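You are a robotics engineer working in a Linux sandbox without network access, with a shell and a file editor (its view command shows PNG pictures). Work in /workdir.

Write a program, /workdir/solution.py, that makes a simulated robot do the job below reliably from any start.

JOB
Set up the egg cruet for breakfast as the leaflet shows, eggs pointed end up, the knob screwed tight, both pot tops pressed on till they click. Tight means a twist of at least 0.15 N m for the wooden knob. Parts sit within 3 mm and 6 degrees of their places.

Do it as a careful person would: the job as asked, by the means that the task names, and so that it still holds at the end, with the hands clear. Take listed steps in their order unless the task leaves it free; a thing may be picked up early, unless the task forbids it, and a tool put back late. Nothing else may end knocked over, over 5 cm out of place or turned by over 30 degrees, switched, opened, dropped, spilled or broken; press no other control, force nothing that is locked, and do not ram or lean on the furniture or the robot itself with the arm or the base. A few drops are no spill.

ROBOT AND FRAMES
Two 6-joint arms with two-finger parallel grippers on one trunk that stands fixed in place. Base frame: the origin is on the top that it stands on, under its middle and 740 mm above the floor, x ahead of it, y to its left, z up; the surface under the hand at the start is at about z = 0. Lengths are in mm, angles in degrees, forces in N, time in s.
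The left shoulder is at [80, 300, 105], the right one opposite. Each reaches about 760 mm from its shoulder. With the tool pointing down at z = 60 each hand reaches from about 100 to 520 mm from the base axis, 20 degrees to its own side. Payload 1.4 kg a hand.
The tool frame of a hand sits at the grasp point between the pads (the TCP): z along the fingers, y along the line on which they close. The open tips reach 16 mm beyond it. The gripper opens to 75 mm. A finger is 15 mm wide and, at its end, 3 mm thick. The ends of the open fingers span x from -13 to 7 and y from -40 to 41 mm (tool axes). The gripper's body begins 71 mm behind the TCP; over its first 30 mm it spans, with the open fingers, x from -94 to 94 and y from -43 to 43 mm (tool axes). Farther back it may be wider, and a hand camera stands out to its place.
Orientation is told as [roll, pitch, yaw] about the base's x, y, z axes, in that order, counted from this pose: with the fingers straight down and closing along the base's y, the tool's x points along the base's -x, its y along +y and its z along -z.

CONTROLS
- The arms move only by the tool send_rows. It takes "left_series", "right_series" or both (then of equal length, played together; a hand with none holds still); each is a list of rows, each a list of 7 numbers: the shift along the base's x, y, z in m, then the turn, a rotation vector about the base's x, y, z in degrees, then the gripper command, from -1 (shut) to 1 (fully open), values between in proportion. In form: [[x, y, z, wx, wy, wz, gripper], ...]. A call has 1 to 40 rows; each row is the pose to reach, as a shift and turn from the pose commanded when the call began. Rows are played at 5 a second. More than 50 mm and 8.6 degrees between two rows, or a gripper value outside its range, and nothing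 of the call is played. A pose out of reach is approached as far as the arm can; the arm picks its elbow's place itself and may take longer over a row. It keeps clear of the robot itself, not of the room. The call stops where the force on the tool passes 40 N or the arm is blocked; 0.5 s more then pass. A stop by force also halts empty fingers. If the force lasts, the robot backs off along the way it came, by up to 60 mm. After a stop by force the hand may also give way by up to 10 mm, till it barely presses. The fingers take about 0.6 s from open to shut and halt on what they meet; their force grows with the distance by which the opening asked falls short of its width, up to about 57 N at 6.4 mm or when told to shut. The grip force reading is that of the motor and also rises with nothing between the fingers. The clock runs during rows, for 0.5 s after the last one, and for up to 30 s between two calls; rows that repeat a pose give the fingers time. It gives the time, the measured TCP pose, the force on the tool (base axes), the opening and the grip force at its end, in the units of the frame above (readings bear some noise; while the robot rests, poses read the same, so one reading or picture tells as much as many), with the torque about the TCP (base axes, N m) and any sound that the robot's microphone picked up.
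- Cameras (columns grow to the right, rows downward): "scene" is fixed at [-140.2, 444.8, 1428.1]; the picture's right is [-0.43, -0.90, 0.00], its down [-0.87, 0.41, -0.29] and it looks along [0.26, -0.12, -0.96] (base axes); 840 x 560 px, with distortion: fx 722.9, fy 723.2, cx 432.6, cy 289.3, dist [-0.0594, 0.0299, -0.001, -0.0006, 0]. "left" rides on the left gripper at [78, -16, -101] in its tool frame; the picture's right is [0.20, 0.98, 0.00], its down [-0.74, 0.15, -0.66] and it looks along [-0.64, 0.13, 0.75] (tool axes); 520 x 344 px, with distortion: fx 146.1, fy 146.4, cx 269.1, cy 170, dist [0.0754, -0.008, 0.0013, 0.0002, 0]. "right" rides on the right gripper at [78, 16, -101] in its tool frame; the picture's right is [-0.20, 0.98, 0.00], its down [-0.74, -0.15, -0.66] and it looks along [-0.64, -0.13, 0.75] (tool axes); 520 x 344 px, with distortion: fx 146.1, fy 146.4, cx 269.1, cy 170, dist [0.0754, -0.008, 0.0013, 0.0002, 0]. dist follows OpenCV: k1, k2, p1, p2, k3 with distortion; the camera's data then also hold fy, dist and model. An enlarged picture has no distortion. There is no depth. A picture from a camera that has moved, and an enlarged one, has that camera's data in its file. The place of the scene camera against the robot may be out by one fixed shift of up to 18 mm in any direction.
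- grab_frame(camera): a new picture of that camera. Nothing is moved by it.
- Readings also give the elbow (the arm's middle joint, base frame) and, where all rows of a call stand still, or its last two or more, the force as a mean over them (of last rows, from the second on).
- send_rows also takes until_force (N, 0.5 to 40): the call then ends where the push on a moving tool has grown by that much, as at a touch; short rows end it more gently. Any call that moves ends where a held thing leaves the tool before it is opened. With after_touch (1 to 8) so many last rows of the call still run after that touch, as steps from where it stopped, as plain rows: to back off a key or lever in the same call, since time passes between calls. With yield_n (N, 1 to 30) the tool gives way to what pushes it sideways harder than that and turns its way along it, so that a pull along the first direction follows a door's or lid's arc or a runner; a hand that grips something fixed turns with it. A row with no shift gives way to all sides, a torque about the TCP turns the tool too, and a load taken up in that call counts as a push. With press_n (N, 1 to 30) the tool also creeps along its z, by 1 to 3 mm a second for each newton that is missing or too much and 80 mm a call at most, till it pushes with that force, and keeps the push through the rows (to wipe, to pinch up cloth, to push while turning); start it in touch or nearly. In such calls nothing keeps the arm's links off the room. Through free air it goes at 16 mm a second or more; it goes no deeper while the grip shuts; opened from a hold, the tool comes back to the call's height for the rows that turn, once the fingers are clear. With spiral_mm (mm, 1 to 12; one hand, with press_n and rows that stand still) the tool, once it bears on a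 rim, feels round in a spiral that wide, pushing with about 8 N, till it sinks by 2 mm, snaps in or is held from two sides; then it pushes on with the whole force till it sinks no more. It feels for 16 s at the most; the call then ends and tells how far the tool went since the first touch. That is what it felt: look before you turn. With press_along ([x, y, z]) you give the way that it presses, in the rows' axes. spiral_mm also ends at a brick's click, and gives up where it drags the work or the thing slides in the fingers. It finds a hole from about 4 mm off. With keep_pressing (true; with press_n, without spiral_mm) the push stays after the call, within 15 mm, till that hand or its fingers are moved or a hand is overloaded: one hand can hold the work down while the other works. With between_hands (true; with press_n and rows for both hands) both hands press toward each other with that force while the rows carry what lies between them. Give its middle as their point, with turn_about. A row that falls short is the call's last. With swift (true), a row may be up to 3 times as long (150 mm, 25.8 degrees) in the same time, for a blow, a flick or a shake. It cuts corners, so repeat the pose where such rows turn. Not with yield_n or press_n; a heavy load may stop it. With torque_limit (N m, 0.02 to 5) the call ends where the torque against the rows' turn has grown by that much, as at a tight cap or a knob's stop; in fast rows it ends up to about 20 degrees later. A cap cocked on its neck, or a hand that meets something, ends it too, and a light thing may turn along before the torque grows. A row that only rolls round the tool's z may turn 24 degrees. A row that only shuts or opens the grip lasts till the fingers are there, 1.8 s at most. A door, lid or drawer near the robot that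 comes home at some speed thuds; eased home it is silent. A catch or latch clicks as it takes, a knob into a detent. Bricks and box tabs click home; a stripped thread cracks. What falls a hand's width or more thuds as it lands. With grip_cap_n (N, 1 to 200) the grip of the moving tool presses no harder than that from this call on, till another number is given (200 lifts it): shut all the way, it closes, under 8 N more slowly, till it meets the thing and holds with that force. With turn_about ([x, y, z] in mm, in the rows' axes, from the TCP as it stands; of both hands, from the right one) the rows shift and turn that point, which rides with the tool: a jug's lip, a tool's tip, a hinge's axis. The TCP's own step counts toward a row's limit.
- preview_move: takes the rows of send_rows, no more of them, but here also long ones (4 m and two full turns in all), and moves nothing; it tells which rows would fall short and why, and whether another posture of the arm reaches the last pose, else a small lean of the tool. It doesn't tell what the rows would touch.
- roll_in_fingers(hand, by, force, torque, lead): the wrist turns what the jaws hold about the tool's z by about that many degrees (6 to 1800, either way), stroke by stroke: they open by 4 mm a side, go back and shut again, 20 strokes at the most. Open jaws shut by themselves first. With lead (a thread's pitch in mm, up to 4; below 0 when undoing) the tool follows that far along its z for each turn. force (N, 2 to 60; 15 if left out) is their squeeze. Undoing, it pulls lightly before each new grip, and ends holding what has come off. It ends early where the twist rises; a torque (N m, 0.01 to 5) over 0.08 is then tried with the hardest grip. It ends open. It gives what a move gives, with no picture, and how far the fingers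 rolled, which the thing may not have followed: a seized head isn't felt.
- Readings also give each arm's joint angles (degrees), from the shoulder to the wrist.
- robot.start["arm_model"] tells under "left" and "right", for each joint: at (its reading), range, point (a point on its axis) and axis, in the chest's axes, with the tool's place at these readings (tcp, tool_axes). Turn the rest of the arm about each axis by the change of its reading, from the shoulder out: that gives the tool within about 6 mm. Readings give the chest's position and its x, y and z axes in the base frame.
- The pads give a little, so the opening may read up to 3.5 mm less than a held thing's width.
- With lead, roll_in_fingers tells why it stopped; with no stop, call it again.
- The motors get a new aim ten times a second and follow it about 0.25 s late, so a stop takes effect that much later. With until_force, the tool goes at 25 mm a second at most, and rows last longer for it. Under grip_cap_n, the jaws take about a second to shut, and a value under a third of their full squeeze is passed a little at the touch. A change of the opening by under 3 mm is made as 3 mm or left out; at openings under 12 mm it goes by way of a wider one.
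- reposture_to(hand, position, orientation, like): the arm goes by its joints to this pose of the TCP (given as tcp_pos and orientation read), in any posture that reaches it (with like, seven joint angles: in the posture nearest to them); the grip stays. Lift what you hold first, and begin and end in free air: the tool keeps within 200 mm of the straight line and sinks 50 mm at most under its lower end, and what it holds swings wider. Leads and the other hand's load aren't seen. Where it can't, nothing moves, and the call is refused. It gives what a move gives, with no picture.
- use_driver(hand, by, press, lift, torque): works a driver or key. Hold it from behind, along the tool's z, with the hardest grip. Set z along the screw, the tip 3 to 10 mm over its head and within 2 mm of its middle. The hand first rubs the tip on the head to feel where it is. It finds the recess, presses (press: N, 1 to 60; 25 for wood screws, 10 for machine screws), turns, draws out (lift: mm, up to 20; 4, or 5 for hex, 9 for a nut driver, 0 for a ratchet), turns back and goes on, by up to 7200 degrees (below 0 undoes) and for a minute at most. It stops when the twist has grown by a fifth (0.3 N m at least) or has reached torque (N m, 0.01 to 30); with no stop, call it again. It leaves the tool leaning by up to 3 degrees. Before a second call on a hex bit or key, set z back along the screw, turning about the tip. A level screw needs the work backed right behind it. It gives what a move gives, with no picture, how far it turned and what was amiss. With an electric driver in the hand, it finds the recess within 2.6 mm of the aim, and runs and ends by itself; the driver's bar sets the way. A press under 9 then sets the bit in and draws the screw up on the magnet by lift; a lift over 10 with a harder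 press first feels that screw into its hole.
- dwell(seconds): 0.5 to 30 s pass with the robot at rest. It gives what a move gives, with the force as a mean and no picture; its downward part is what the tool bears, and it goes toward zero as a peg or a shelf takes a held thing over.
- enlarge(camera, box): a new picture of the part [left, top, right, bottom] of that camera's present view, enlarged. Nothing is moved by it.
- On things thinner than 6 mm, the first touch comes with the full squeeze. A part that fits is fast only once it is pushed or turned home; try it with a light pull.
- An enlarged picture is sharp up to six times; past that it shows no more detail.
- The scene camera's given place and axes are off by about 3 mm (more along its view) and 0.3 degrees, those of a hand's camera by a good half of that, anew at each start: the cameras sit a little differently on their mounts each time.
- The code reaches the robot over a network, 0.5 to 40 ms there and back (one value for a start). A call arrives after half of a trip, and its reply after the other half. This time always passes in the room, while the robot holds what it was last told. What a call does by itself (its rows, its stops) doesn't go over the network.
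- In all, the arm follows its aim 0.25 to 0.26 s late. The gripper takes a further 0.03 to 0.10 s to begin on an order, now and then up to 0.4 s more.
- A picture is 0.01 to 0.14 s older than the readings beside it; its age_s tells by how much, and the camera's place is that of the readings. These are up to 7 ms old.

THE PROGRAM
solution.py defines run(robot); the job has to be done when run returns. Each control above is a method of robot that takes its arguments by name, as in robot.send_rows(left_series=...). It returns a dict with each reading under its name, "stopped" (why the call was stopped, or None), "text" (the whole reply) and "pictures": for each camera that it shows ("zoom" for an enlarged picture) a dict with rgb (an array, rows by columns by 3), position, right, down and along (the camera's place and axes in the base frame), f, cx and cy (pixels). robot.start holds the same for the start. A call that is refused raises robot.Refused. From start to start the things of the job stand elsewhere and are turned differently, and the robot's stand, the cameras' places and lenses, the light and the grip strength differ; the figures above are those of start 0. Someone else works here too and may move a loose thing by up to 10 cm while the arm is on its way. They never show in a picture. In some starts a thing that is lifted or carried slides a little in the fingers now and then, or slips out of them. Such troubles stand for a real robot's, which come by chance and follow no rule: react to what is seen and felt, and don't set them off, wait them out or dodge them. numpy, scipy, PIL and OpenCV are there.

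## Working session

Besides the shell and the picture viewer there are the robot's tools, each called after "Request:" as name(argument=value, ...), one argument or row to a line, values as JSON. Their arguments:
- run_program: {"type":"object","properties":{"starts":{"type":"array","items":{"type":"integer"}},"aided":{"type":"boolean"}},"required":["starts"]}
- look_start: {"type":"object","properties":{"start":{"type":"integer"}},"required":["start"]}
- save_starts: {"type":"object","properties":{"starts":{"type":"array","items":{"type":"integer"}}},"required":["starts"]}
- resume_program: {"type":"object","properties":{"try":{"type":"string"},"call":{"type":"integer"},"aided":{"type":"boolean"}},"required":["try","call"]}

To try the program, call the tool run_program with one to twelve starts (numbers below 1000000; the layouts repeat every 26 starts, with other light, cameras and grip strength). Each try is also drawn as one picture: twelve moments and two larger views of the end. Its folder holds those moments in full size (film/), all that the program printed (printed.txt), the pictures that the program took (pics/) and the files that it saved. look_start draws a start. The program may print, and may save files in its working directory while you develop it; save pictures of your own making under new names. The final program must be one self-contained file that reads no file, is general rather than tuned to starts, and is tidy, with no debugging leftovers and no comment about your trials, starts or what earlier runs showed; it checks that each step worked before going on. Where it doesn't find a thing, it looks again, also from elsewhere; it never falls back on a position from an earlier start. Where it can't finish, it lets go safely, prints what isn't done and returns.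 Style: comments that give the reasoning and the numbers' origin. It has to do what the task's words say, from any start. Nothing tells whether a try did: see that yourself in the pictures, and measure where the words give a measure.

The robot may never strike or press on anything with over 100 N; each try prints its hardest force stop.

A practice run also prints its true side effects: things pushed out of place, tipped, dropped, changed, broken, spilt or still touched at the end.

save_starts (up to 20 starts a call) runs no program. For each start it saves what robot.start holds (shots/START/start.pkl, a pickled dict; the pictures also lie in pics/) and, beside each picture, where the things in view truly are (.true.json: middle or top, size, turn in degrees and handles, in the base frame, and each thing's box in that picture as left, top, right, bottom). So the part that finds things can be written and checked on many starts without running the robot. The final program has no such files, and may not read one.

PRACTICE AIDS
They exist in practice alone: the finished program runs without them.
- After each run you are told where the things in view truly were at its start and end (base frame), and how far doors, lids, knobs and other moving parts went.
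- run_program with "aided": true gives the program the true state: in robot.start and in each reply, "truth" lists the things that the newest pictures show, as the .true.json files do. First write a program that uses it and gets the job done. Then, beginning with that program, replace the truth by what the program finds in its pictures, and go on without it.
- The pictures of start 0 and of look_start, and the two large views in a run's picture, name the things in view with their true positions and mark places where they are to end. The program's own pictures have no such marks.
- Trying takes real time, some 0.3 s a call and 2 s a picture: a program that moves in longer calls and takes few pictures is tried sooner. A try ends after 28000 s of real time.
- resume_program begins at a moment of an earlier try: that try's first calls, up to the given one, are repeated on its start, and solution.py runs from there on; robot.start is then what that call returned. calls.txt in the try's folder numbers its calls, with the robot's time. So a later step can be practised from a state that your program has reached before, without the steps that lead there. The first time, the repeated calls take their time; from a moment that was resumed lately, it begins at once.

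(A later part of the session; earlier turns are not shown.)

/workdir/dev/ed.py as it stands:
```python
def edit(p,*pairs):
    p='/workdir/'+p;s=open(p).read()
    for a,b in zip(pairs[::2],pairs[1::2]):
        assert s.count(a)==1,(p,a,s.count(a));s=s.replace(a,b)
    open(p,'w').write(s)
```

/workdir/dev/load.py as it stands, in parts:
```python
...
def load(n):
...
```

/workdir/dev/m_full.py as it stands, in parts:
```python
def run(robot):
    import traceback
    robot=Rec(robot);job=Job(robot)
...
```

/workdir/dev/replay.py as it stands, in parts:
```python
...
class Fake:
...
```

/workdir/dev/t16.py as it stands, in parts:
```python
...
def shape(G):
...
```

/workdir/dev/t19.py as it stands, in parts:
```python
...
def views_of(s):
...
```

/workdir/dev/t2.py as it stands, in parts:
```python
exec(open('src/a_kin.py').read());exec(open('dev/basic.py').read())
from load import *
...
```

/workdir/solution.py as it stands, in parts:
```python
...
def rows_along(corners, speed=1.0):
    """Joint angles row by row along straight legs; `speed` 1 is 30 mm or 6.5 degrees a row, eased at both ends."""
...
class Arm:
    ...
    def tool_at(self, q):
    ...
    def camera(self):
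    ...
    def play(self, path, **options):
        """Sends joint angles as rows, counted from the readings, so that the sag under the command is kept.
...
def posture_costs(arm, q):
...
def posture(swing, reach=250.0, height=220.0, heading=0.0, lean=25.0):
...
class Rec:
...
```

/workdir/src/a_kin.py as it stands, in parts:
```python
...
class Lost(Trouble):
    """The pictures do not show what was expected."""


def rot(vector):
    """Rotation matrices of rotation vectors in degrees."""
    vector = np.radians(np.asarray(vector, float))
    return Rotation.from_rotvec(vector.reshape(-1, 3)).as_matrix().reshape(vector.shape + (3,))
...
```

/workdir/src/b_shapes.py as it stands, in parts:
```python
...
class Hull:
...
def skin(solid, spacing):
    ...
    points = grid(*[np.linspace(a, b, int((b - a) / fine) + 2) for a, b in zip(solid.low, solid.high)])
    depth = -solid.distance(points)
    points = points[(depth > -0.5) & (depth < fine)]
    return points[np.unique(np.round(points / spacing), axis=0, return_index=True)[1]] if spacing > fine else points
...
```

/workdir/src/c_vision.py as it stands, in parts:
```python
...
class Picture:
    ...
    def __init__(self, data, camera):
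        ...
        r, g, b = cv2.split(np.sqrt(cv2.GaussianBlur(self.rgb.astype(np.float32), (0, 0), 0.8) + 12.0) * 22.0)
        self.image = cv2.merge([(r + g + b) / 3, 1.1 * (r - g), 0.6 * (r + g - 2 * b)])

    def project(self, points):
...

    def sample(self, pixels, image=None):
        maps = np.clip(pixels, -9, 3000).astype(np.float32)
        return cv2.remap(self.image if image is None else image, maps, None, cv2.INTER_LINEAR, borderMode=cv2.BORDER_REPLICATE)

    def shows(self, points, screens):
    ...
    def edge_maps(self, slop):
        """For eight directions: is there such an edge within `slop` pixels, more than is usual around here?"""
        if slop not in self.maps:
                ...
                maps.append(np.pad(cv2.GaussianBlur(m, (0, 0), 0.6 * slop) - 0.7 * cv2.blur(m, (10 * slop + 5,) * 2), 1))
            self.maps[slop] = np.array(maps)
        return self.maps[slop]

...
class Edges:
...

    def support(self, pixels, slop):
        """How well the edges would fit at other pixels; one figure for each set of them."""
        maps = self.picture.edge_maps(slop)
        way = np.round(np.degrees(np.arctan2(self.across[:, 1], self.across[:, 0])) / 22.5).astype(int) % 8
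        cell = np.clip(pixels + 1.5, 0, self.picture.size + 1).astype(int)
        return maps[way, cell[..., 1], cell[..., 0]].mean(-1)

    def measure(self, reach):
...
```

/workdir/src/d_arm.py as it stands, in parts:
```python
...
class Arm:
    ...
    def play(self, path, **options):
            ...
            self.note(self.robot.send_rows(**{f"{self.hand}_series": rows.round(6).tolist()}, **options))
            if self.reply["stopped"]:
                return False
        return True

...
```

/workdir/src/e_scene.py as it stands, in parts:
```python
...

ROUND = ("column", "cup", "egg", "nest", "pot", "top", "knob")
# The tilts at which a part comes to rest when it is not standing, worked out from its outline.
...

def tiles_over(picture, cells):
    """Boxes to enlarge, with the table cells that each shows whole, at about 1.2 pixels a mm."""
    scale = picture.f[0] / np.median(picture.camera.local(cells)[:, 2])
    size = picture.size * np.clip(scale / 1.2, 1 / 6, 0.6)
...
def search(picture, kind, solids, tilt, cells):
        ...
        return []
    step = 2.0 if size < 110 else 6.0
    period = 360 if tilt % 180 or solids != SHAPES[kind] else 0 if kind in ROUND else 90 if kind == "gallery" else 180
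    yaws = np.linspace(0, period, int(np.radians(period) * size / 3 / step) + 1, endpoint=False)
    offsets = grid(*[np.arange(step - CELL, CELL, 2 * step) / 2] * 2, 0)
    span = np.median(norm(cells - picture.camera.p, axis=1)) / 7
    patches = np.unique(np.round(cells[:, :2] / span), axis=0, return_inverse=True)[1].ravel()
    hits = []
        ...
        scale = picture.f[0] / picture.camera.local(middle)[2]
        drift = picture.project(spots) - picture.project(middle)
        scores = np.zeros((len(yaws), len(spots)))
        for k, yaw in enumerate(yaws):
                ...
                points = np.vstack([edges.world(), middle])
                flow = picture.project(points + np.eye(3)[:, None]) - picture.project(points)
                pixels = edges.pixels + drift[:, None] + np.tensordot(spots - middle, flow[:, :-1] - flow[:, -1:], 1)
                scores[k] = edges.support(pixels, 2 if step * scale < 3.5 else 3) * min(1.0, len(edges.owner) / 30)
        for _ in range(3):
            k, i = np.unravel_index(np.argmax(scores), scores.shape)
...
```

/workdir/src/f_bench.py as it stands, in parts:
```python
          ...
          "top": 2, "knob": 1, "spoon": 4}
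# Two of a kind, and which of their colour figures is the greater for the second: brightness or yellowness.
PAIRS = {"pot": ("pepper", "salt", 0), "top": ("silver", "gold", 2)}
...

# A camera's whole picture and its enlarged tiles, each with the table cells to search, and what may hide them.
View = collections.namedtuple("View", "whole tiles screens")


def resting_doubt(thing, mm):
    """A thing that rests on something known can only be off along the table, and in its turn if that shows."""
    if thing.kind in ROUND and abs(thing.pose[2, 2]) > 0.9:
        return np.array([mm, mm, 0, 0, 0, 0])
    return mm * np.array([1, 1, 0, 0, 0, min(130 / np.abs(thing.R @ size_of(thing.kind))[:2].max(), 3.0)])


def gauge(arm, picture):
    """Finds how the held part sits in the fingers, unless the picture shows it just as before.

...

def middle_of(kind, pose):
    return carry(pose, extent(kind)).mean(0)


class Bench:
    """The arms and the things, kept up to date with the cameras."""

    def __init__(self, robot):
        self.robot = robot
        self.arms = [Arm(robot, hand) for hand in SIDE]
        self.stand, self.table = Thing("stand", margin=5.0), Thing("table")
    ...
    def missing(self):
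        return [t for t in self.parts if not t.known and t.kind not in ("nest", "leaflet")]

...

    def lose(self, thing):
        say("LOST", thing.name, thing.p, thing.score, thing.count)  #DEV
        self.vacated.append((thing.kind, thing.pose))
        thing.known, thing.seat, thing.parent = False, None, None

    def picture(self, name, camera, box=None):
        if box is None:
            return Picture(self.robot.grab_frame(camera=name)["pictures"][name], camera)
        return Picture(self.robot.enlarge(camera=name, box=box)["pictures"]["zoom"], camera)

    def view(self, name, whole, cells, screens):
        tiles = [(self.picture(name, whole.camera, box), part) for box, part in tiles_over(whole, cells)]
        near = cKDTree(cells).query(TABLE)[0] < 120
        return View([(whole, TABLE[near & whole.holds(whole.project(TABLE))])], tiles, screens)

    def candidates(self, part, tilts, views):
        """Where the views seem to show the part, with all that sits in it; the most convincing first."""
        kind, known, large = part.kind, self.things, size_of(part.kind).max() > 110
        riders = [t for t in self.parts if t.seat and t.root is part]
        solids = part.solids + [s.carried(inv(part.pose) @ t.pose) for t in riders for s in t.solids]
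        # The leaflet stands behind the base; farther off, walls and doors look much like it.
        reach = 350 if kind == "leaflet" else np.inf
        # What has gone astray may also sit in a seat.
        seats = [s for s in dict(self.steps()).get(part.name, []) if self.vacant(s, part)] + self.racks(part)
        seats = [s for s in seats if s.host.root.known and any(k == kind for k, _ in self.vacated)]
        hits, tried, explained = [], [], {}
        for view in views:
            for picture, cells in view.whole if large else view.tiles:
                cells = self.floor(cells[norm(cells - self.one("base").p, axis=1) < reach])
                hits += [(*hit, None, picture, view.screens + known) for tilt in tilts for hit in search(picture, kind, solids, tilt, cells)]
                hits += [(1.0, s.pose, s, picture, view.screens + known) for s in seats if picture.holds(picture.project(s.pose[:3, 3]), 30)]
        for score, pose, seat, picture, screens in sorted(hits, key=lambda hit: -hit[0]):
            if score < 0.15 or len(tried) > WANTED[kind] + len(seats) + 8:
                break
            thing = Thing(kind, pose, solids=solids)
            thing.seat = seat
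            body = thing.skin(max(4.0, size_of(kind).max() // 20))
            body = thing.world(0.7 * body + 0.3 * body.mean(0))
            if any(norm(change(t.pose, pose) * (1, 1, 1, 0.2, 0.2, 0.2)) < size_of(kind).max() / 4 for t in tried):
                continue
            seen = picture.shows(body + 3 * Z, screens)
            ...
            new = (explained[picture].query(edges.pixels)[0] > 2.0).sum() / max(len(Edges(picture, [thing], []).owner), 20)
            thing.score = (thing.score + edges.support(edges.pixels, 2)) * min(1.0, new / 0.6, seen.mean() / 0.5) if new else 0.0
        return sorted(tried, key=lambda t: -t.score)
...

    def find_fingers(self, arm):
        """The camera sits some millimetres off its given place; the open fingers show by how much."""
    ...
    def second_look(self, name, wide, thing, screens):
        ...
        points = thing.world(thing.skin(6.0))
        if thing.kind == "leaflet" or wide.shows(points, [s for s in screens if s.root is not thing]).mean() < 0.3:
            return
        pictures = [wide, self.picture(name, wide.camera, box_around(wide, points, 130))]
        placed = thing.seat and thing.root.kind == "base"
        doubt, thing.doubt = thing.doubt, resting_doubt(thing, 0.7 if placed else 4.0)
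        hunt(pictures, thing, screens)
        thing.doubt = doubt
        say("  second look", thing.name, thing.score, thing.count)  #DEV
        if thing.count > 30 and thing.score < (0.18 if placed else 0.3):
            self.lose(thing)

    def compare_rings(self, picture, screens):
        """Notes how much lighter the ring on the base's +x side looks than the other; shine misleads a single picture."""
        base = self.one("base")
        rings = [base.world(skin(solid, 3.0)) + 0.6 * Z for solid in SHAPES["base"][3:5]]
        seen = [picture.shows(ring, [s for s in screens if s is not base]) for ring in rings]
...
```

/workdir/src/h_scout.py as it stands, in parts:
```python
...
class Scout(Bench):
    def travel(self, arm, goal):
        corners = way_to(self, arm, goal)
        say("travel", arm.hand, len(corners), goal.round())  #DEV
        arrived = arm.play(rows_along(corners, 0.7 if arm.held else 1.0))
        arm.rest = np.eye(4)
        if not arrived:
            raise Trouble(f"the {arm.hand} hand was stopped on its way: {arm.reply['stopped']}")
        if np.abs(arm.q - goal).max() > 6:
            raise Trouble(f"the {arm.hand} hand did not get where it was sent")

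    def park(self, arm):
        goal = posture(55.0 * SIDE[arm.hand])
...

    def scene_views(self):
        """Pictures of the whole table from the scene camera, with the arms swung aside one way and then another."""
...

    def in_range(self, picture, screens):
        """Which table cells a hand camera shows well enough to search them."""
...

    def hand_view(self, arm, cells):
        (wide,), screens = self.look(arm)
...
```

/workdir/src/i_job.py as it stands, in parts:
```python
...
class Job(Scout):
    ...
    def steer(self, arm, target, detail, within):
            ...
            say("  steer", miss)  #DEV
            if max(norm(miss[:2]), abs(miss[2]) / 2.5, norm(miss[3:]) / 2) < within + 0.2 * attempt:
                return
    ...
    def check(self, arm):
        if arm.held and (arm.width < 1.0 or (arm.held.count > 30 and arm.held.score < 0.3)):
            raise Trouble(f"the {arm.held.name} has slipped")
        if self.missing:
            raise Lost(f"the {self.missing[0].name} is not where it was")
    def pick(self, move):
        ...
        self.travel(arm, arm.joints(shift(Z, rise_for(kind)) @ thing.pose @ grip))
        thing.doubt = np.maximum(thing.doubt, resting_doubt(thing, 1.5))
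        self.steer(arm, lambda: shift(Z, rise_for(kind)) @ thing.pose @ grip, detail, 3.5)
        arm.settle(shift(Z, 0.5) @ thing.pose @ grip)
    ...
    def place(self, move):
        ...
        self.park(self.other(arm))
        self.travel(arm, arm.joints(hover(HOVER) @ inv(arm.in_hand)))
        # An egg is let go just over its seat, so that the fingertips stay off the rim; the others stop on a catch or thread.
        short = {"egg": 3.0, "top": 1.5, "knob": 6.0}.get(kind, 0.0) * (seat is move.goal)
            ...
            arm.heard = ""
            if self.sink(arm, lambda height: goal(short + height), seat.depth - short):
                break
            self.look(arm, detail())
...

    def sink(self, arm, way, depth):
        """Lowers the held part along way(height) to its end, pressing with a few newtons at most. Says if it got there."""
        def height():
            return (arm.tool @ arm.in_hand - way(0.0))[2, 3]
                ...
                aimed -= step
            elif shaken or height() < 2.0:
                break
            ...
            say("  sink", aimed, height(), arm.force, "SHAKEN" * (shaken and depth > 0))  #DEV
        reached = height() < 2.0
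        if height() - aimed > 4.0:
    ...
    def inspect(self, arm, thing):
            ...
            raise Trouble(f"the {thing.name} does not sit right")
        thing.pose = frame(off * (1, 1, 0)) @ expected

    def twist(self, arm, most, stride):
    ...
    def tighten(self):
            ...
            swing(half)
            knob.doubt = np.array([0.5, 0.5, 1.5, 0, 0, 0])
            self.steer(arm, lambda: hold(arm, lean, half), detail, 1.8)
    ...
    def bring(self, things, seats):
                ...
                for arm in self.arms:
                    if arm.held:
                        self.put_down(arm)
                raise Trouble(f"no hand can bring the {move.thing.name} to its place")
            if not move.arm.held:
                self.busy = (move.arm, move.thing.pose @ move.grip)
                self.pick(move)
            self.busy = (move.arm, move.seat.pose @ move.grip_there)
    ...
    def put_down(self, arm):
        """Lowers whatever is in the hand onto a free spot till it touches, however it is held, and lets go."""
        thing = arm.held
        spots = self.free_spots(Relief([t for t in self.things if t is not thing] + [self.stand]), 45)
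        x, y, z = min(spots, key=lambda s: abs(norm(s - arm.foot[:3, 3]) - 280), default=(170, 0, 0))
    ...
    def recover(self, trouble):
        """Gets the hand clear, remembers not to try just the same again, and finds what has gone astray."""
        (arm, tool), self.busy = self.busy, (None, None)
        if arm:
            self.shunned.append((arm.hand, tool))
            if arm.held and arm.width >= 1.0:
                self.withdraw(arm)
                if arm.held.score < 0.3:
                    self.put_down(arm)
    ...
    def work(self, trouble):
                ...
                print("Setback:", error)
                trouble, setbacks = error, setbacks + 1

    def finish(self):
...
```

```bash
cd /workdir && export OMP_NUM_THREADS=1 && python - <<'E'
exec(open('dev/ed.py').read())
edit('src/c_vision.py',
'''        self.image = cv2.merge([(r + g + b) / 3, 1.1 * (r - g), 0.6 * (r + g - 2 * b)])
''','''        self.image = cv2.merge([(r + g + b) / 3, 1.1 * (r - g), 0.6 * (r + g - 2 * b)])
''',
'''    def sample(self, pixels, image=None):
        maps = np.clip(pixels, -9, 3000).astype(np.float32)
        return cv2.remap(self.image if image is None else image, maps, None, cv2.INTER_LINEAR, borderMode=cv2.BORDER_REPLICATE)
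''','''    def sample(self, pixels):
        maps = np.clip(pixels, -9, 3000).astype(np.float32)
        return cv2.remap(self.image, maps, None, cv2.INTER_LINEAR, borderMode=cv2.BORDER_REPLICATE)
''',
'''more than is usual around here?"""''','''more than is usual around here? In percent."""''',
'''            self.maps[slop] = np.array(maps)
''','''            self.maps[slop] = np.array([np.rint(100 * m).astype(np.int8) for m in maps])
''',
'''    def support(self, pixels, slop):
        """How well the edges would fit at other pixels; one figure for each set of them."""
''','''    def matches(self, pixels, slop):
        """How well each edge point would fit at other pixels, of which there may be many sets."""
''',
'''        return maps[way, cell[..., 1], cell[..., 0]].mean(-1)
''','''        return maps[way, cell[..., 1], cell[..., 0]] / np.float32(100)

    def support(self, pixels, slop):
        return self.matches(pixels, slop).mean(-1)

    def weakest_support(self):
        """The support of the edges that run in the worst direction. A table's edge bears out only one direction."""
        weighted = self.across * self.matches(self.pixels, 2)[:, None]
        return linalg.eigvalsh(weighted.T @ self.across, self.across.T @ self.across + np.eye(2))[0]
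''')
edit('src/f_bench.py','''            thing.score = (thing.score + edges.support(edges.pixels, 2))''','''            thing.colour = np.r_[thing.colour, thing.score, edges.support(edges.pixels, 2), edges.weakest_support(), min(1.0, new / 0.6, seen.mean() / 0.5)] if new else np.zeros(7)  #DEVX
            thing.score = (thing.score + edges.support(edges.pixels, 2))''')
E
cat > dev/t28.py <<'E'
_n2=__name__;__name__='x';exec(open('/workdir/dev/t19.py').read());__name__=_n2
import resource
def say(*a): pass
def scene_of(run):
    L,P=load(run);b=Bench(Fake(L,0));eye=b.eye;V=[];cells=TABLE
    for k,p in P.items():
        if isinstance(k,str): continue
        if p['cam']!='scene': break
        pic=Picture(p,eye)
        for a in b.arms: a.note(p['read'])
        scr=[b.stand]+[a.body(a.q) for a in b.arms]
        if 'dist' in p and np.any(p['dist']): V.append(View([(pic,cells[pic.holds(pic.project(cells))])],[],scr));whole=pic;continue
        px=pic.project(cells[:,None]+grid((-30,30),(-30,30),(0,35)))
        ok=(pic.holds(px)|~whole.holds(whole.project(cells[:,None]+grid((-30,30),(-30,30),(0,35))))).all(1)&pic.shows(cells+15*Z,scr)
        V[-1].tiles.append((pic,cells[ok]));cells=cells[~ok]
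    return b,V
for S in sys.argv[1:]:
    b,V=scene_of(S) if '_' in S else views_of(S);t0=time.time();b.recognise(V,True);print('START',S,'%.0fs'%(time.time()-t0),[t.kind for t in b.missing],sum(len(v.tiles)+1 for v in V),resource.getrusage(0).ru_maxrss//1024,'MB',flush=True);del b,V
pickle.dump(R,open(f'/tmp/R{sys.argv[1]}.pkl','wb'))
E
rm -f /tmp/R*.pkl; (timeout 560 python dev/t28.py 0 1 10 14 16 17 20 23_6 23_2 > /tmp/o1 2>&1 &  timeout 560 python dev/t28.py 4 5 6 7 8 23_11 23_3 23_9 23_27 > /tmp/o2 2>&1; wait); cat /tmp/o1 /tmp/o2
```

```text
START 0 169s [] 12 367 MB
START 1 145s ['cup'] 10 367 MB
START 10 133s [] 9 367 MB
START 4 174s ['knob'] 13 348 MB
START 5 147s [] 10 399 MB
START 6 139s ['cup', 'cup', 'egg', 'knob'] 11 462 MB
```

```bash
cd /workdir && export OMP_NUM_THREADS=1 && python - <<'E'
s=open('/workdir/dev/t28.py').read()
s=s.replace("flush=True);del b,V\npickle.dump(R,open(f'/tmp/R{sys.argv[1]}.pkl','wb'))","flush=True);del b,V\n    pickle.dump(R,open(f'/tmp/R{S}.pkl','wb'));R.clear()")
s=s.replace("def say(*a): pass","def say(*a): pass\nfor k in('spoon','gallery','cup','egg'): del LYING[k]")
open('/workdir/dev/t28.py','w').write(s)
E
(timeout 570 python dev/t28.py 23_6 0 1 10 14 16 17 20 23_2 > /tmp/o1 2>&1 &  timeout 570 python dev/t28.py 4 5 6 7 8 23_11 23_3 23_9 23_27 > /tmp/o2 2>&1; wait); cat /tmp/o1 /tmp/o2
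cat > dev/t20.py <<'E'
exec(open('/workdir/dev/lib.py').read())
R=sum([pickle.load(open(f,'rb')) for f in glob.glob('/tmp/R*.pkl')],[])
for kind in dict.fromkeys(r[1] for r in R):
    T=[r for r in R if r[1]==kind and r[2] and r[3]>.72];F=[r for r in R if r[1]==kind and not (r[2] and r[3]>.72)]
    key=lambda r:(r[4][3]+r[4][5])*r[4][6]
    def f(r): return '%s:%.2f>%.2f'%(r[0],r[3],key(r))+'(%d,%d/%d)'%(*r[5][:2,3],round(tilt_of(r[5])))
    print(kind,len(T),'median',np.median([(r[3],key(r)) for r in T],axis=0));print('  worst true',*[f(r) for r in sorted(T,key=key)[:6]]);print('  best false',*[f(r) for r in sorted(F,key=key)[::-1][:5]])
E
python dev/t20.py
```

```text
START 23_6 80s ['cup', 'cup', 'egg', 'knob'] 6 398 MB
START 0 107s [] 12 398 MB
START 1 97s ['cup'] 10 398 MB
START 10 88s [] 9 398 MB
START 14 114s [] 12 398 MB
START 4 109s ['knob'] 13 339 MB
START 5 101s [] 10 402 MB
START 6 92s ['cup', 'cup', 'egg', 'knob'] 11 462 MB
START 7 87s ['cup'] 8 462 MB
START 8 69s ['cup', 'cup', 'pot', 'top', 'top'] 6 462 MB
START 23_11 87s ['cup'] 9 462 MB
base 11 median [1.   0.98]
  worst true 23_6:0.82>0.79(250,85/0) 6:0.86>0.85(248,80/0) 8:0.92>0.91(338,205/0) 1:0.96>0.95(383,230/0) 5:0.98>0.95(355,71/0) 7:1.00>0.98(360,125/0)
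  best false 10:0.54>0.53(268,400/0) 14:0.52>0.52(249,-63/0) 0:0.57>0.49(245,-705/0) 14:0.55>0.49(467,-451/0) 14:0.59>0.48(217,-450/0)
tray 22 median [1.32 1.31]
  worst true 23_6:0.80>0.76(295,346/0) 8:0.91>0.81(330,-87/0) 6:0.92>0.88(295,347/0) 23_6:1.15>1.03(323,-227/0) 6:1.14>1.03(318,-231/0) 8:1.07>1.04(327,491/0)
  best false 8:0.82>0.69(259,489/0) 7:0.83>0.67(247,411/0) 23_11:0.74>0.67(221,398/0) 10:0.67>0.55(253,-174/0) 1:0.70>0.54(272,520/0)
leaflet 11 median [1.21 1.19]
  worst true 23_6:0.77>0.72(500,93/30) 23_11:1.01>0.81(114,223/30) 6:1.07>1.05(500,91/30) 4:1.17>1.15(514,-167/30) 8:1.19>1.18(514,196/30) 7:1.21>1.19(495,119/30)
  best false 23_11:0.99>0.95(541,115/30) 7:0.91>0.82(496,230/30) 4:0.82>0.80(519,-280/30) 0:0.82>0.77(535,106/30) 23_11:0.87>0.76(545,225/30)
block 11 median [1.04 0.99]
  worst true 8:0.87>0.83(431,-83/0) 6:0.96>0.88(428,-224/0) 23_6:0.96>0.88(428,-223/0) 5:0.98>0.93(441,-223/0) 4:0.99>0.93(441,-486/0) 23_11:1.04>0.99(472,-174/0)
  best false 4:0.68>0.61(440,-417/0) 0:0.63>0.60(458,469/0) 6:0.72>0.59(-37,-645/0) 4:0.61>0.59(446,63/0) 23_6:0.80>0.58(-1,-711/0)
cup 35 median [1.26 1.24]
  worst true 10:1.15>1.12(73,532/0) 7:1.16>1.13(227,320/0) 23_6:1.21>1.18(205,272/0) 23_11:1.21>1.18(260,318/0) 23_11:1.21>1.18(290,389/0) 10:1.22>1.19(270,483/0)
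  best false
egg 42 median [1.45 1.4 ]
  worst true 6:1.16>1.07(391,353/0) 23_6:1.15>1.09(395,441/0) 23_6:1.21>1.12(300,358/0) 6:1.24>1.14(391,437/0) 6:1.20>1.15(296,439/0) 23_6:1.25>1.16(395,357/0)
  best false 14:0.61>0.56(205,-88/0) 23_11:0.55>0.50(269,-192/0) 0:0.51>0.48(467,607/0) 7:0.57>0.48(186,-186/0) 4:0.54>0.48(237,-494/0)
gallery 11 median [1.04 1.01]
  worst true 8:0.84>0.79(327,-14/0) 23_6:1.03>0.95(324,-154/0) 6:1.03>0.96(323,-155/0) 5:1.04>0.99(335,-152/0) 4:1.03>1.01(336,-417/0) 14:1.03>1.01(336,0/0)
  best false 23_11:0.36>0.34(555,-54/0) 7:0.36>0.34(312,-53/0) 23_11:0.33>0.32(553,30/0) 23_11:0.35>0.30(528,-96/0) 10:0.35>0.29(357,-54/0)
column 11 median [1.13 1.08]
  worst true 8:0.92>0.86(423,410/0) 23_6:0.99>0.94(394,271/0) 6:1.00>0.97(391,268/0) 23_11:1.03>0.97(450,318/0) 1:1.06>1.00(441,422/0) 10:1.13>1.08(439,318/0)
  best false 23_11:0.64>0.62(550,65/93) 23_11:0.63>0.57(187,-561/93) 23_11:0.56>0.55(550,-88/93) 14:0.56>0.52(89,405/93) 10:0.60>0.51(43,277/93)
pot 21 median [1.21 1.17]
  worst true 8:0.79>0.77(360,-114/90) 23_6:1.03>0.94(337,-248/90) 6:1.05>0.96(337,-250/90) 10:1.06>1.00(361,-268/0) 1:1.07>1.00(364,-165/0) 23_11:1.11>1.05(383,-265/0)
  best false 5:1.05>0.99(349,-311/0) 6:0.99>0.96(340,-313/0) 23_6:0.98>0.95(340,-312/0) 4:0.95>0.88(341,-493/90) 5:0.89>0.86(343,-302/90)
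top 20 median [1.11 1.06]
  worst true 23_6:0.87>0.67(285,-739/90) 23_6:0.86>0.68(336,497/0) 6:0.81>0.71(191,-248/90) 6:0.85>0.77(230,-319/180) 1:1.00>0.98(257,-97/180) 23_11:1.00>0.98(276,-198/180)
  best false 4:1.19>1.13(245,-576/0) 5:1.16>1.12(242,-241/180) 7:0.99>0.97(193,-190/180) 4:1.00>0.94(245,-572/180) 14:0.95>0.89(245,-159/0)
knob 8 median [1.11 1.05]
  worst true 10:0.91>0.85(233,-202/90) 7:0.94>0.88(245,-185/90) 23_11:1.01>0.97(165,-193/90) 0:1.10>1.05(217,-95/90) 5:1.12>1.06(235,-160/0) 14:1.13>1.07(236,-8/0)
  best false 5:1.00>0.98(228,-150/90) 8:0.79>0.74(219,-32/90) 1:0.69>0.65(91,-99/90) 0:0.71>0.65(230,-107/0) 23_11:0.63>0.59(577,142/90)
```

```bash
cd /workdir && export OMP_NUM_THREADS=1 && python - <<'E'
exec(open('dev/ed.py').read())
import re
def between(p,a,b,new):
    p='/workdir/'+p;s=open(p).read();i=s.index(a);j=s.index(b,i) if b else len(s);open(p,'w').write(s[:i]+new+s[j:])
open('dev/ed.py','a').write('''
def between(p,a,b,new):
    p='/workdir/'+p;s=open(p).read();assert s.count(a)==1,a;i=s.index(a);j=s.index(b,i) if b else len(s);open(p,'w').write(s[:i]+new+s[j:])
''')
edit('src/c_vision.py',
'''        cell = np.clip(pixels + 1.5, 0, self.picture.size + 1).astype(int)
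        return maps[way, cell[..., 1], cell[..., 0]] / np.float32(100)
''','''        column, row = (np.clip(pixels[..., k] + 1.5, 0, int(self.picture.size[k]) + 1).astype(np.int32) for k in (0, 1))
        return maps.take((way.astype(np.int32) * maps.shape[1] + row) * maps.shape[2] + column) / np.float32(100)
''')
edit('src/e_scene.py',
'''    span = np.median(norm(cells - picture.camera.p, axis=1)) / 7
''','''    span = min(np.median(norm(cells - picture.camera.p, axis=1)) / 7, 100 * step)
''',
'''                flow = picture.project(points + np.eye(3)[:, None]) - picture.project(points)
                pixels = edges.pixels + drift[:, None] + np.tensordot(spots - middle, flow[:, :-1] - flow[:, -1:], 1)
''','''                flow = picture.project(points + np.eye(3)[:, None]) - picture.project(points)
                effects = [edges.pixels, *np.eye(2)[:, None] + 0 * edges.pixels, *flow[:, :-1] - flow[:, -1:]]
                pixels = np.tensordot(slides, np.float32(effects), 1)
''',
'''        drift = picture.project(spots) - picture.project(middle)
''','''        slides = np.float32(np.c_[np.ones(len(spots)), picture.project(spots) - picture.project(middle), spots - middle])
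''',
'''    step = 2.0 if size < 110 else 6.0
''','''    step = 6.0 if kind in LARGE else 2.0
''',
'''ROUND = (''','''LARGE = ("base", "tray", "leaflet", "block")
ROUND = (''')
edit('src/b_shapes.py','''    depth = -solid.distance(points)
''','''    depth = -np.concatenate([solid.distance(some) for some in np.array_split(points, 8)])
''')
edit('src/f_bench.py','''
# A camera's whole picture and its enlarged tiles, each with the table cells to search, and what may hide them.
View = collections.namedtuple("View", "whole tiles screens")
''','')
between('src/f_bench.py','def resting_doubt(','def gauge(','''def resting_doubt(thing, mm):
    """A thing that stands on something known can only be off along the table, and in its turn if that shows."""
    spin = min(130 / np.abs(thing.R @ size_of(thing.kind))[:2].max(), 3.0)
    if thing.kind in LYING and tilt_of(thing.pose) > 3:
        return mm * np.array([1, 1, 0.6, spin, spin, spin])
    return mm * np.array([1, 1, 0, 0, 0, spin * (thing.kind not in ROUND)])


''')
between('src/f_bench.py','    def lose(self','    def find_fingers(','''    def lose(self, thing):
        say("LOST", thing.name, thing.p, thing.score, thing.count)  #DEV
        self.vacated.append((thing.kind, thing.pose))
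        if thing.kind == "tray" or thing.root.kind == "nest":
            # Nests are part of their tray and too faint to be found, but for the eggs in them.
            self.parts = [t for t in self.parts if t.kind != "nest" or any(egg.root is t for egg in self.all("egg") if egg is not thing)]
        thing.known, thing.seat, thing.parent = False, None, None

    def picture(self, name, camera, box=None):
        if box is None:
            return Picture(self.robot.grab_frame(camera=name)["pictures"][name], camera)
        return Picture(self.robot.enlarge(camera=name, box=box)["pictures"]["zoom"], camera)

    def remoteness(self, points):
        """How far points are outside the likely zone: around trays and base, and around where a missing thing last was."""
        zones = [(t.p, 350) for t in self.all("tray") + self.all("base")]
        zones += [(np.array([330, y, 0]), 350) for y in (-330, 0, 330) if len(zones) < 3]
        zones += [(t.p, 150) for t in self.missing if t.p.any()]
        return np.maximum(np.min([norm((points - centre)[..., :2], axis=-1) - radius for centre, radius in zones], axis=0), 0)

    def scan(self, name, whole, cells, screens, thorough):
        """Searches table cells for the missing things: large ones in a camera's whole picture, the rest in enlarged tiles."""
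        around = TABLE[(cKDTree(cells).query(TABLE)[0] < 120) & whole.holds(whole.project(TABLE))]
        for kind in LARGE:
            self.recognise(kind, name, whole, [(whole, around)], screens, thorough)
        if name == "scene" or self.missing:
            cells = cells[thorough | (self.remoteness(cells) == 0)]
            tiles = [(self.picture(name, whole.camera, box), some) for box, some in tiles_over(whole, cells)]
            if name == "scene":
                self.align_eye([whole] + [tile for tile, _ in tiles], screens)
            for kind in [k for k in WANTED if k not in LARGE]:
                self.recognise(kind, name, whole, tiles, screens, thorough)

    def candidates(self, part, tilts, tiles, screens):
        """Where the tiles seem to show the part, with all that sits in it; the most convincing first."""
        kind = part.kind
        riders = [t for t in self.parts if t.seat and t.root is part]
        solids = part.solids + [s.carried(inv(part.pose) @ t.pose) for t in riders for s in t.solids]
        # What has gone astray may also sit in a seat.
        seats = [s for s in dict(self.steps()).get(part.name, []) if self.vacant(s, part)] + self.racks(part)
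        seats = [s for s in seats if s.host.root.known and any(k == kind for k, _ in self.vacated)]
        hits, tried = [], []
        for picture, cells in tiles:
            # The leaflet stands behind the base; elsewhere, walls and doors look much like it.
            cells = self.floor(cells[(kind != "leaflet") | (norm(cells - self.one("base").p - 200 * X, axis=1) < 160)])
            hits += [(*hit, None, picture) for tilt in tilts for hit in search(picture, kind, solids, tilt, cells)]
            hits += [(1.0, s.pose, s, picture) for s in seats if picture.holds(picture.project(s.pose[:3, 3]), 30)]
        for score, pose, seat, picture in sorted(hits, key=lambda hit: -hit[0]):
            if score < 0.15 or len(tried) > WANTED[kind] * len(tilts) + len(seats) + 8:
                break
            thing = Thing(kind, pose, solids=solids)
            body = thing.skin(max(4.0, size_of(kind).max() // 20))
            body = thing.world(0.7 * body + 0.3 * body.mean(0))
            if any(norm(change(t.pose, pose) * (1, 1, 1, 0.2, 0.2, 0.2)) < size_of(kind).max() / 4 for t in tried):
                continue
            seen = picture.shows(body + 3 * Z, screens)
            if seen.mean() < 0.3 or (not seat and any((t.distance(body + 3 * Z) < -0.5).mean() > 0.06 for t in self.things)):
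                continue
            thing.seat, thing.colour = seat, np.median(picture.colours(body[seen]), axis=0)
            if riders or suits(kind, thing.colour):
                thing.doubt = resting_doubt(thing, 1.0 if seat else 4.0) * (1, 1, 0, 0, 0, 1) + (0, 0, 6.0 * (kind in LARGE), 0, 0, 0)
                self.rate(thing, picture, screens, (2.0, 1.2, 0.8))
                tried.append(thing)
        return sorted(tried, key=lambda t: -t.score)

    def rate(self, thing, picture, screens, blur):
        """Fits a find and scores it, about 1 for a true one. Edges that are hidden or belong to a known thing prove nothing."""
        fit([picture], [thing], screens, [thing], blur)
        edges, explained = Edges(picture, [thing], screens), cKDTree(Edges(picture, self.things + [self.stand], [], 2.0).pixels)
        new = (explained.query(edges.pixels)[0] > 2.0).sum() / max(len(Edges(picture, [thing], []).owner), 20)
        thing.score = (thing.score + edges.weakest_support()) * min(1.0, new / 0.6) if new else 0.0

    def recognise(self, kind, name, whole, tiles, screens, thorough):
        """Searches for the missing things of one kind. A `thorough` search takes less for granted and accepts more."""
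        wanted = [t for t in self.parts if t.kind == kind and not t.known]
        astray = [pose for k, pose in self.vacated if k == kind]
        if not wanted:
            return
        # Only the knob is laid out on its side, and spoons stand in their block; what has gone astray may lie anyhow.
        tilts = {"leaflet": (30,), "spoon": ()}.get(kind, (0,)) + LYING.get(kind, ()) * bool(thorough or astray or kind == "knob")
        screens, close_ups = screens + self.things, []
        found = [t for t in self.candidates(wanted[0], tilts, tiles, screens) if t.score > 0.55][:len(wanted) * len(tilts) + 3]
        first = {t: t.score for t in found}  #DEV
        for thing in found:
            if kind not in LARGE:
                # Only a closer picture tells a standing part from a lying one, or from a chance pattern.
                points = thing.world(thing.skin(4.0))
                close = next((p for p in close_ups if p.holds(p.project(points), 20).all()), None)
                close_ups.append(close or self.picture(name, whole.camera, close_box(whole, points)))
                thing.doubt = resting_doubt(thing, 2.0) + np.array([0, 0, 1.5, 4, 4, 0]) * bool(astray and not thing.seat)
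                self.rate(thing, close_ups[-1], screens, (4.0, 2.5, 1.5, 0.8))
            thing.score -= self.remoteness(thing.p) / 1000 + 0.05 * (kind in LYING and tilt_of(thing.pose) > 30)
            thing.score -= 0.15 * sum(norm(change(pose, thing.pose) * (1, 1, 1, 0.3, 0.3, 0.3)) < 12 for pose in astray)
        found.sort(key=lambda t: -t.score)
        if found:  #DEV
            say("cand", kind, *[f'{first[t]:.2f}>{t.score:.2f}@{t.p[0]:.0f},{t.p[1]:.0f}/{tilt_of(t.pose):.0f}' for t in found])  #DEV
            self.robot.cands(kind, found, len(wanted))  #DEV
        for thing in found:
            if wanted and thing.score > (0.75 if kind in LARGE else 0.85) - 0.15 * thorough and not any(alike(thing, t) for t in self.all(kind)):
                self.adopt(wanted.pop(0), thing)
        if kind in PAIRS and not wanted and not any(t.seat for t in self.all(kind)):
            *names, telling = PAIRS[kind]
            for thing, label in zip(sorted(self.all(kind), key=lambda t: t.colour[telling]), names):
                thing.name = label

    def adopt(self, part, found):
        """Takes a find for a missing part. What sits in the part has moved with it."""
        upright, pose = tilt_of(found.pose) < 5, found.pose
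        if upright:
            pose = frame(middle_of(part.kind, pose) - middle_of(part.kind, np.eye(4))) @ turn(Z, yaw_of(pose))
        if not found.seat:
            lowest = carry(pose, np.concatenate([s.start for s in part.solids]))[:, 2].min()
            pose = shift(Z, self.floor(middle_of(part.kind, pose))[2] - lowest * (part.kind in LYING) - pose[2, 3] * (part.kind in LARGE)) @ pose
        if part.kind == "tray":
            for thing in [t for t in self.things if found.distance(t.p + 2 * Z) < 0 and t.root.p[2] < 1]:
                thing.pose = shift(Z, TRAY_FLOOR) @ thing.pose
        if part.kind in ("base", "block") and part.R[:, 0] @ pose[:3, 0] < 0:
            pose = pose @ turn(Z, 180.0)
        move = pose @ inv(part.pose)
        for rider in [t for t in self.parts if t.root is part]:
            rider.pose = move @ rider.pose
        part.known, part.seat, part.colour, part.doubt = True, found.seat, found.colour, resting_doubt(part, 2.5)
        if part.kind == "egg" and tilt_of(pose) < 60 and not part.seat:
            nest = Thing("nest", frame(self.floor(part.world(20 * Z))), (2.5, 2.5, 0, 0, 0, 0))
            self.parts = [t for t in self.parts if t.kind != "nest" or norm(t.p - nest.p) > 30] + [nest]
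            part.seat, part.doubt = Seat(nest, inv(nest.pose) @ pose, 12.0), part.doubt * (not upright)
        if part.kind == "block" and not any(k == "spoon" for k, _ in self.vacated):
            for spoon, hole in zip([t for t in self.missing if t.kind == "spoon"], self.holes()):
                spoon.known, spoon.seat, spoon.pose, spoon.doubt = True, hole, hole.pose, resting_doubt(spoon, 1.0)

    def align_eye(self, pictures, screens):
        """Fits the scene camera to the known things.

        At first it sets the frame itself, but its given height may be 18 mm off; how large the things look tells by how much.
        Later the hands know better, and it shows what has been moved meanwhile.
        """
        loose = [t for t in self.things if not t.seat and all(arm.held is not t for arm in self.arms)]
        if loose and self.arms[0].sightings:
            self.eye.doubt = np.array([10.0, 10.0, 10.0, 0.4, 0.4, 0.4])
            fit(pictures, loose, screens + self.things, [self.eye], (10, 7, 5, 3, 2))
            say("recheck", *[f'{t.name}{t.score:.2f}' for t in loose])  #DEV
            for thing in loose:
                if thing.count > 30 and thing.score < 0.2 and thing.kind not in SCENERY:
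                    self.lose(thing)
        elif loose and not self.eye.doubt.any():
            self.eye.doubt = np.array([0, 0, 10.0, 0.2, 0.2, 0])
            for thing in self.things:
                thing.doubt, thing.parent = resting_doubt(thing, 10.0), thing.seat and thing.root
            fit(pictures, loose, screens + self.things, [self.eye] + loose, (5, 3, 2, 1.2, 0.8))
            for thing in self.things:
                thing.doubt = resting_doubt(thing, 1.5)
            say("eye", self.eye.p - self.robot.start["pictures"]["scene"]["position"], np.array([t.score for t in loose]))  #DEV

''')
edit('src/f_bench.py','''def middle_of(kind, pose):
    return carry(pose, extent(kind)).mean(0)
''','''def middle_of(kind, pose):
    return carry(pose, extent(kind)).mean(0)


def alike(find, known):
    """Whether a find is too near a known thing of its kind, or too like its counterpart in colour, to be another one."""
    kind = find.kind
    return (norm(middle_of(kind, find.pose) - middle_of(kind, known.pose)) < 0.8 * np.median(size_of(kind))
            or kind in PAIRS and abs(find.colour - known.colour)[PAIRS[kind][2]] < 0.25)
''',
'''t.kind not in ("nest", "leaflet")]''','''t.kind not in SCENERY]''',
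'''# Two of a kind,''','''# These are only in the way, and are not missed if they can't be made out.
SCENERY = ("nest", "leaflet")
# Two of a kind,''',
'''        if thing.kind == "leaflet" or wide.shows''','''        if thing.kind in SCENERY or wide.shows''',
'''        placed = thing.seat and thing.root.kind == "base"
        doubt, thing.doubt = thing.doubt, resting_doubt(thing, 0.7 if placed else 4.0)
        hunt(pictures, thing, screens)
        thing.doubt = doubt
        say("  second look", thing.name, thing.score, thing.count)  #DEV
        if thing.count > 30 and thing.score < (0.18 if placed else 0.3):
            self.lose(thing)
''','''        placed = thing.seat and thing.root.kind == "base"
        double = Thing(thing.kind, thing.pose, resting_doubt(thing, 0.7 if placed else 4.0))
        hunt(pictures, double, [s for s in screens if s is not thing])
        thing.score = double.score
        say("  second look", thing.name, double.score, double.count, change(thing.pose, double.pose))  #DEV
        if double.count > 30 and double.score < (0.18 if placed else 0.3):
            self.lose(thing)
        elif not placed:
            move = double.pose @ inv(thing.pose)
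            for rider in [thing] if thing.kind == "spoon" else [t for t in self.things if t.root is thing.root]:
                rider.pose = move @ rider.pose
''')
edit('src/e_scene.py','''def tiles_over(picture, cells):
    """Boxes to enlarge, with the table cells that each shows whole, at about 1.2 pixels a mm."""
''','''def close_box(picture, points):
    """A box around the points that gives up to 3.5 pixels a mm; enlarging is sharp up to six times."""
    scale = picture.f[0] / picture.camera.local(points)[:, 2].mean()
    return box_around(picture, points, picture.size[0] * max(scale / 3.5, 1 / 6))


def tiles_over(picture, cells):
    """Boxes to enlarge, with the table cells that each shows whole, at about 1.2 pixels a mm."""
    if not len(cells):
        return
''')
between('src/h_scout.py','    def scene_views(','    def in_range(','''    def scene_scans(self, thorough):
        """Searches with the scene camera, the arms swung aside one way and then another. Returns which cells it saw."""
        whole = Picture(self.robot.start["pictures"]["scene"], self.eye)
        searched = np.zeros(len(TABLE), bool)
        for _ in range(3):
            left = ~searched & whole.shows(TABLE + 15 * Z, [self.stand] + self.all("leaflet")) & (thorough | (self.remoteness(TABLE) == 0))
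            cells, parks = TABLE[left], {}
            for arm in self.arms:
                choices = [posture(swing * SIDE[arm.hand]) for swing in (55, 35, 75, 15, 95, -5, 115, -35)]
                parks[arm] = min(choices, key=lambda q: arm.body(q).hides(cells + 15 * Z, self.eye.p) @ (1 + 2 * (cells[:, 0] > 180)))
            bodies = [arm.body(q) for arm, q in parks.items()]
            corners = cells[:, None] + grid((-15, 15), (-15, 15), 15)
            searched[left] = whole.shows(corners.reshape(-1, 3), bodies).reshape(-1, 4).all(1)
            if (searched & left).sum() < 12:
                break
            for arm in sorted(self.arms, key=lambda a: -parks[a][0] * SIDE[a.hand]):
                self.travel(arm, parks[arm])
            self.scan("scene", self.picture("scene", self.eye), TABLE[searched & left], [self.stand] + bodies, thorough)
            if not self.missing:
                break
        return searched

''')
between('src/h_scout.py','    def hand_view(',None,'''    def hand_scan(self, arm, cells, thorough):
        (wide,), screens = self.look(arm)
        cells = TABLE[cells & self.in_range(wide, screens)]
        if len(cells):
            self.scan(arm.hand, wide, cells, screens, thorough)

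    def sweep(self, hope, thorough):
        """Searches with the hand cameras, first where `hope`, a weight for each table cell, is greatest."""
        stations, shows = [], []
        for arm, swing, reach, heading in itertools.product(self.arms, range(-45, 116, 20), (220, 330), (0, -65, 65)):
            q = posture(swing * SIDE[arm.hand], reach, 175.0, heading, 15.0)
            picture = Picture(self.robot.start["pictures"][arm.hand], Thing("camera", arm.tool_at(q) @ arm.mount))
            hand = Thing("hand", arm.tool_at(q), solids=hand_solids(arm.width), margin=8.0)
            if np.isfinite(posture_costs(arm, q)) and not arm.held:
                stations.append((arm, q))
                shows.append(self.in_range(picture, [hand, self.stand] + self.things))
        shows, times = np.array(shows), np.zeros(len(TABLE))
        for _ in range(10 if thorough else 6):
            best = np.argmax(shows @ (hope * 0.1 ** times))
            arm, q = stations[best]
            self.park(self.other(arm))
            self.travel(arm, q)
            self.hand_scan(arm, times < 3, thorough)
            if not self.missing:
                break
            times += shows[best]
            shows[best] = False

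    def survey(self, nearby=None):
        """Finds what is missing: with the camera of a hand that is `nearby`, then the scene camera, then both hands'."""
        self.robot.state(self, "bring", "survey")  #DEV
        if nearby and self.missing:
            self.hand_scan(nearby, cKDTree([t.p * (1, 1, 0) for t in self.missing]).query(TABLE)[0] < 150, False)
            if not self.missing:
                return
        for thorough in (False, True):
            searched = self.scene_scans(thorough)
            say("missing", [t.name for t in self.missing])  #DEV
            if not all(arm.sightings for arm in self.arms):
                for arm in self.arms:
                    self.park(self.other(arm))
                    self.calibrate(arm)
                # The scene camera set the frame that everything is known in; the arms tell where the robot stands in it.
                self.stand.pose = frame(np.mean([arm.errors[:3] for arm in self.arms], axis=0) * (1, 1, 0))
            if self.missing:
                unseen = ~searched | np.any([t.hides(TABLE + 20 * Z, self.eye.p) for t in self.things], axis=0)
                landmarks = [t.p for t in self.missing if t.p.any()] or [t.p for t in self.all("tray")] + [(330, 0, 0)]
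                self.sweep((0.15 + unseen) * np.exp(-(cKDTree(landmarks).query(TABLE)[0] / (300 + 200 * thorough)) ** 2), thorough)
            self.robot.state(self, "bring", "surveyed")  #DEV
            if not self.missing:
                return
        raise Hopeless("found no " + ", ".join(t.name for t in self.missing))
''')
edit('src/a_kin.py','''    """The pictures do not show what was expected."""
''','''    """The pictures do not show what was expected."""


class Hopeless(Lost):
    """Even a full search found nothing."""
''')
edit('src/i_job.py','''setbacks + 1
''','''setbacks + (4 if isinstance(error, Hopeless) else 1)
''')
E
cat > dev/m_survey.py <<'E'
def run(robot):
    import traceback,resource
    robot=Rec(robot);job=Job(robot)
    try:
        for arm in job.arms: arm.play(rows_along([arm.q, posture(arm.q[0], norm(chain(arm.q)[-1][:2, 3]), 200.0)]))
        job.survey()
    except Exception: say(traceback.format_exc());print('CRASH')
    robot.state(job,'bring','end');say('cpu',_time.process_time(),resource.getrusage(0).ru_maxrss//1024,'MB')
E
sed -i 's/^    import traceback$/    import traceback,resource/; s/say(.cpu.,_time.process_time())/say("cpu",_time.process_time(),resource.getrusage(0).ru_maxrss\/\/1024,"MB")/' dev/m_full.py
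grep -n DEVX src/*.py; python dev/build.py m_survey.py; python -m pyflakes solution.py 2>&1 | head
```

```text
1977 lines
python3.13: No module named pyflakes
```

```bash
cd /workdir && export OMP_NUM_THREADS=1 && python - <<'E'
exec(open('dev/ed.py').read())
edit('src/f_bench.py',
'''        if not wanted:
            return
''','''        if not wanted or (kind == "leaflet" and not self.all("base")):
            return
''')
edit('src/h_scout.py','''    def travel(self, arm, goal):
        corners = way_to(self, arm, goal)
        say("travel", arm.hand, len(corners), goal.round())  #DEV
        arrived = arm.play(rows_along(corners, 0.7 if arm.held else 1.0))
        arm.rest = np.eye(4)
        if not arrived:
            raise Trouble(f"the {arm.hand} hand was stopped on its way: {arm.reply['stopped']}")
        if np.abs(arm.q - goal).max() > 6:
''','''    def travel(self, arm, goal):
        self.follow(arm, way_to(self, arm, goal))

    def follow(self, arm, corners):
        say("travel", arm.hand, len(corners), corners[-1].round())  #DEV
        arrived = arm.play(rows_along(corners, 0.7 if arm.held else 1.0))
        arm.rest = np.eye(4)
        if not arrived:
            raise Trouble(f"the {arm.hand} hand was stopped on its way: {arm.reply['stopped']}")
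        if np.abs(arm.q - corners[-1]).max() > 6:
''')
edit('src/d_arm.py','''            if self.reply["stopped"]:
                return False
''','''            if self.held and "left the tool" in str(self.reply["stopped"]):
                raise Slipped(f"the {self.held.name} has slipped out")
            if self.reply["stopped"]:
                return False
''')
edit('src/a_kin.py','''class Hopeless(''','''class Slipped(Trouble):
    """A part is no longer in the fingers."""


class Hopeless(''')
edit('src/i_job.py',
'''        if arm.held and (arm.width < 1.0 or (arm.held.count > 30 and arm.held.score < 0.3)):
            raise Trouble(f"the {arm.held.name} has slipped")
''','''        if arm.held and arm.width < 1.0:
            raise Slipped(f"the {arm.held.name} has slipped out")
        if arm.held and arm.held.count > 30 and arm.held.score < 0.3:
            raise Trouble(f"the {arm.held.name} has slid in the fingers")
''',
'''            if max(norm(miss[:2]), abs(miss[2]) / 2.5,''','''            if max(norm(miss[:2]), abs(miss[2]) / 2,''',
'''        thing.doubt = np.maximum(thing.doubt, resting_doubt(thing, 1.5))
''','''        for loose in [thing.root] + [thing] * bool(thing.doubt.any()):
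            loose.doubt = np.maximum(loose.doubt, resting_doubt(loose, 1.5))
''',
'''        self.travel(arm, arm.joints(hover(HOVER) @ inv(arm.in_hand)))
''','''        corners = way_to(self, arm, arm.joints(hover(HOVER) @ inv(arm.in_hand)))
        if len(corners) > 2 and norm(change(*arm.tool_at(corners[-2:]))[:2]) < 120:
            # A look before going down among the other parts: they may have been moved meanwhile.
            self.follow(arm, corners[:-1])
            self.look(arm, carry(arm.tool @ arm.in_hand, points))
            self.check(arm)
            corners = way_to(self, arm, arm.joints(hover(HOVER) @ inv(arm.in_hand)))
        self.follow(arm, corners)
''',
'''            if self.sink(arm, lambda height: goal(short + height), seat.depth - short):
''','''            if self.sink(arm, lambda height: goal(short + height), seat.depth - short, 5.0 if kind == "egg" else 2.0):
''',
'''    def sink(self, arm, way, depth):
        """Lowers the held part along way(height) to its end, pressing with a few newtons at most. Says if it got there."""
''','''    def sink(self, arm, way, depth, enough=2.0):
        """Lowers the held part along way(height), pressing with a few newtons at most. Says if it got low `enough`."""
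''',
'''            elif shaken or height() < 2.0:''','''            elif shaken or height() < enough:''',
'''        reached = height() < 2.0''','''        reached = height() < enough''',
'''        thing.pose = frame(off * (1, 1, 0)) @ expected
''','''        # A seat holds a round part to half a millimetre, which is better than the pictures tell.
        snug = bool(thing.seat) and thing.kind in ROUND
        thing.pose, thing.doubt = frame(off * (1, 1, 0) * (not snug)) @ expected, thing.doubt * (not snug)
''',
'''            knob.doubt = np.array([0.5, 0.5, 1.5, 0, 0, 0])''','''            knob.doubt = np.array([0, 0, 1.5, 0, 0, 0])''',
'''            if arm.held and arm.width >= 1.0:
                self.withdraw(arm)''','''            if arm.held and not isinstance(trouble, Slipped):
                self.withdraw(arm)''',
'''        if arm.held:
            self.lose(arm.held)
        arm.held = None
        if arm.jaws < arm.width + 1 and arm.jaws == 0:
            arm.set_jaws(arm.width + 13.0)
''','''        width = arm.width
        if arm.held:
            arm.held.pose, width = arm.tool @ arm.in_hand, max(width, width_at(arm.held.kind, inv(arm.in_hand)))
            self.lose(arm.held)
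        arm.held = None
        if arm.jaws == 0:
            arm.set_jaws(width + 13.0)
''',
'''        (arm, tool), self.busy = self.busy, (None, None)
        if arm:
            self.shunned.append((arm.hand, tool))
''','''        (arm, tool), self.busy = self.busy, (None, None)
        if arm and not isinstance(trouble, (Lost, Slipped)):
            self.shunned.append((arm.hand, tool))
        arm = next((a for a in self.arms if a.held), arm)
        if arm:
''')
E
grep -n "thing.doubt = resting_doubt(thing, 1.0)" -A8 src/i_job.py; python dev/build.py m_survey.py
```

```text
189:        thing.doubt = resting_doubt(thing, 1.0)
190-        unsnapped = thing.kind == "top" and thing.seat and not arm.clicked and off[2] > 0.5
191-        if thing.seat and thing.count > 30 and (norm(off) > 3.0 or slant > 6.0 or unsnapped):
192-            thing.seat = Seat(thing.seat.host, inv(thing.seat.host.pose) @ thing.pose, thing.seat.depth)
193-            raise Trouble(f"the {thing.name} does not sit right")
194-        # A seat holds a round part to half a millimetre, which is better than the pictures tell.
195-        snug = bool(thing.seat) and thing.kind in ROUND
196-        thing.pose, thing.doubt = frame(off * (1, 1, 0) * (not snug)) @ expected, thing.doubt * (not snug)
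197-
2001 lines
```

```bash
cd /workdir && python - <<'E'
exec(open('dev/ed.py').read())
edit('src/i_job.py','''        thing = arm.held
        spots =''','''        thing, self.busy = arm.held, (arm, arm.tool)
        spots =''')
E
python dev/build.py m_survey.py; (for i in $(seq 1 200); do echo $(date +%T) $(free -m | sed -n 2p) $(ps -eo rss,comm --sort=-rss | sed -n 2,4p | tr -s ' \n' ' '); sleep 5; done > /tmp/mem.txt 2>&1 &)
```

```text
2001 lines
```

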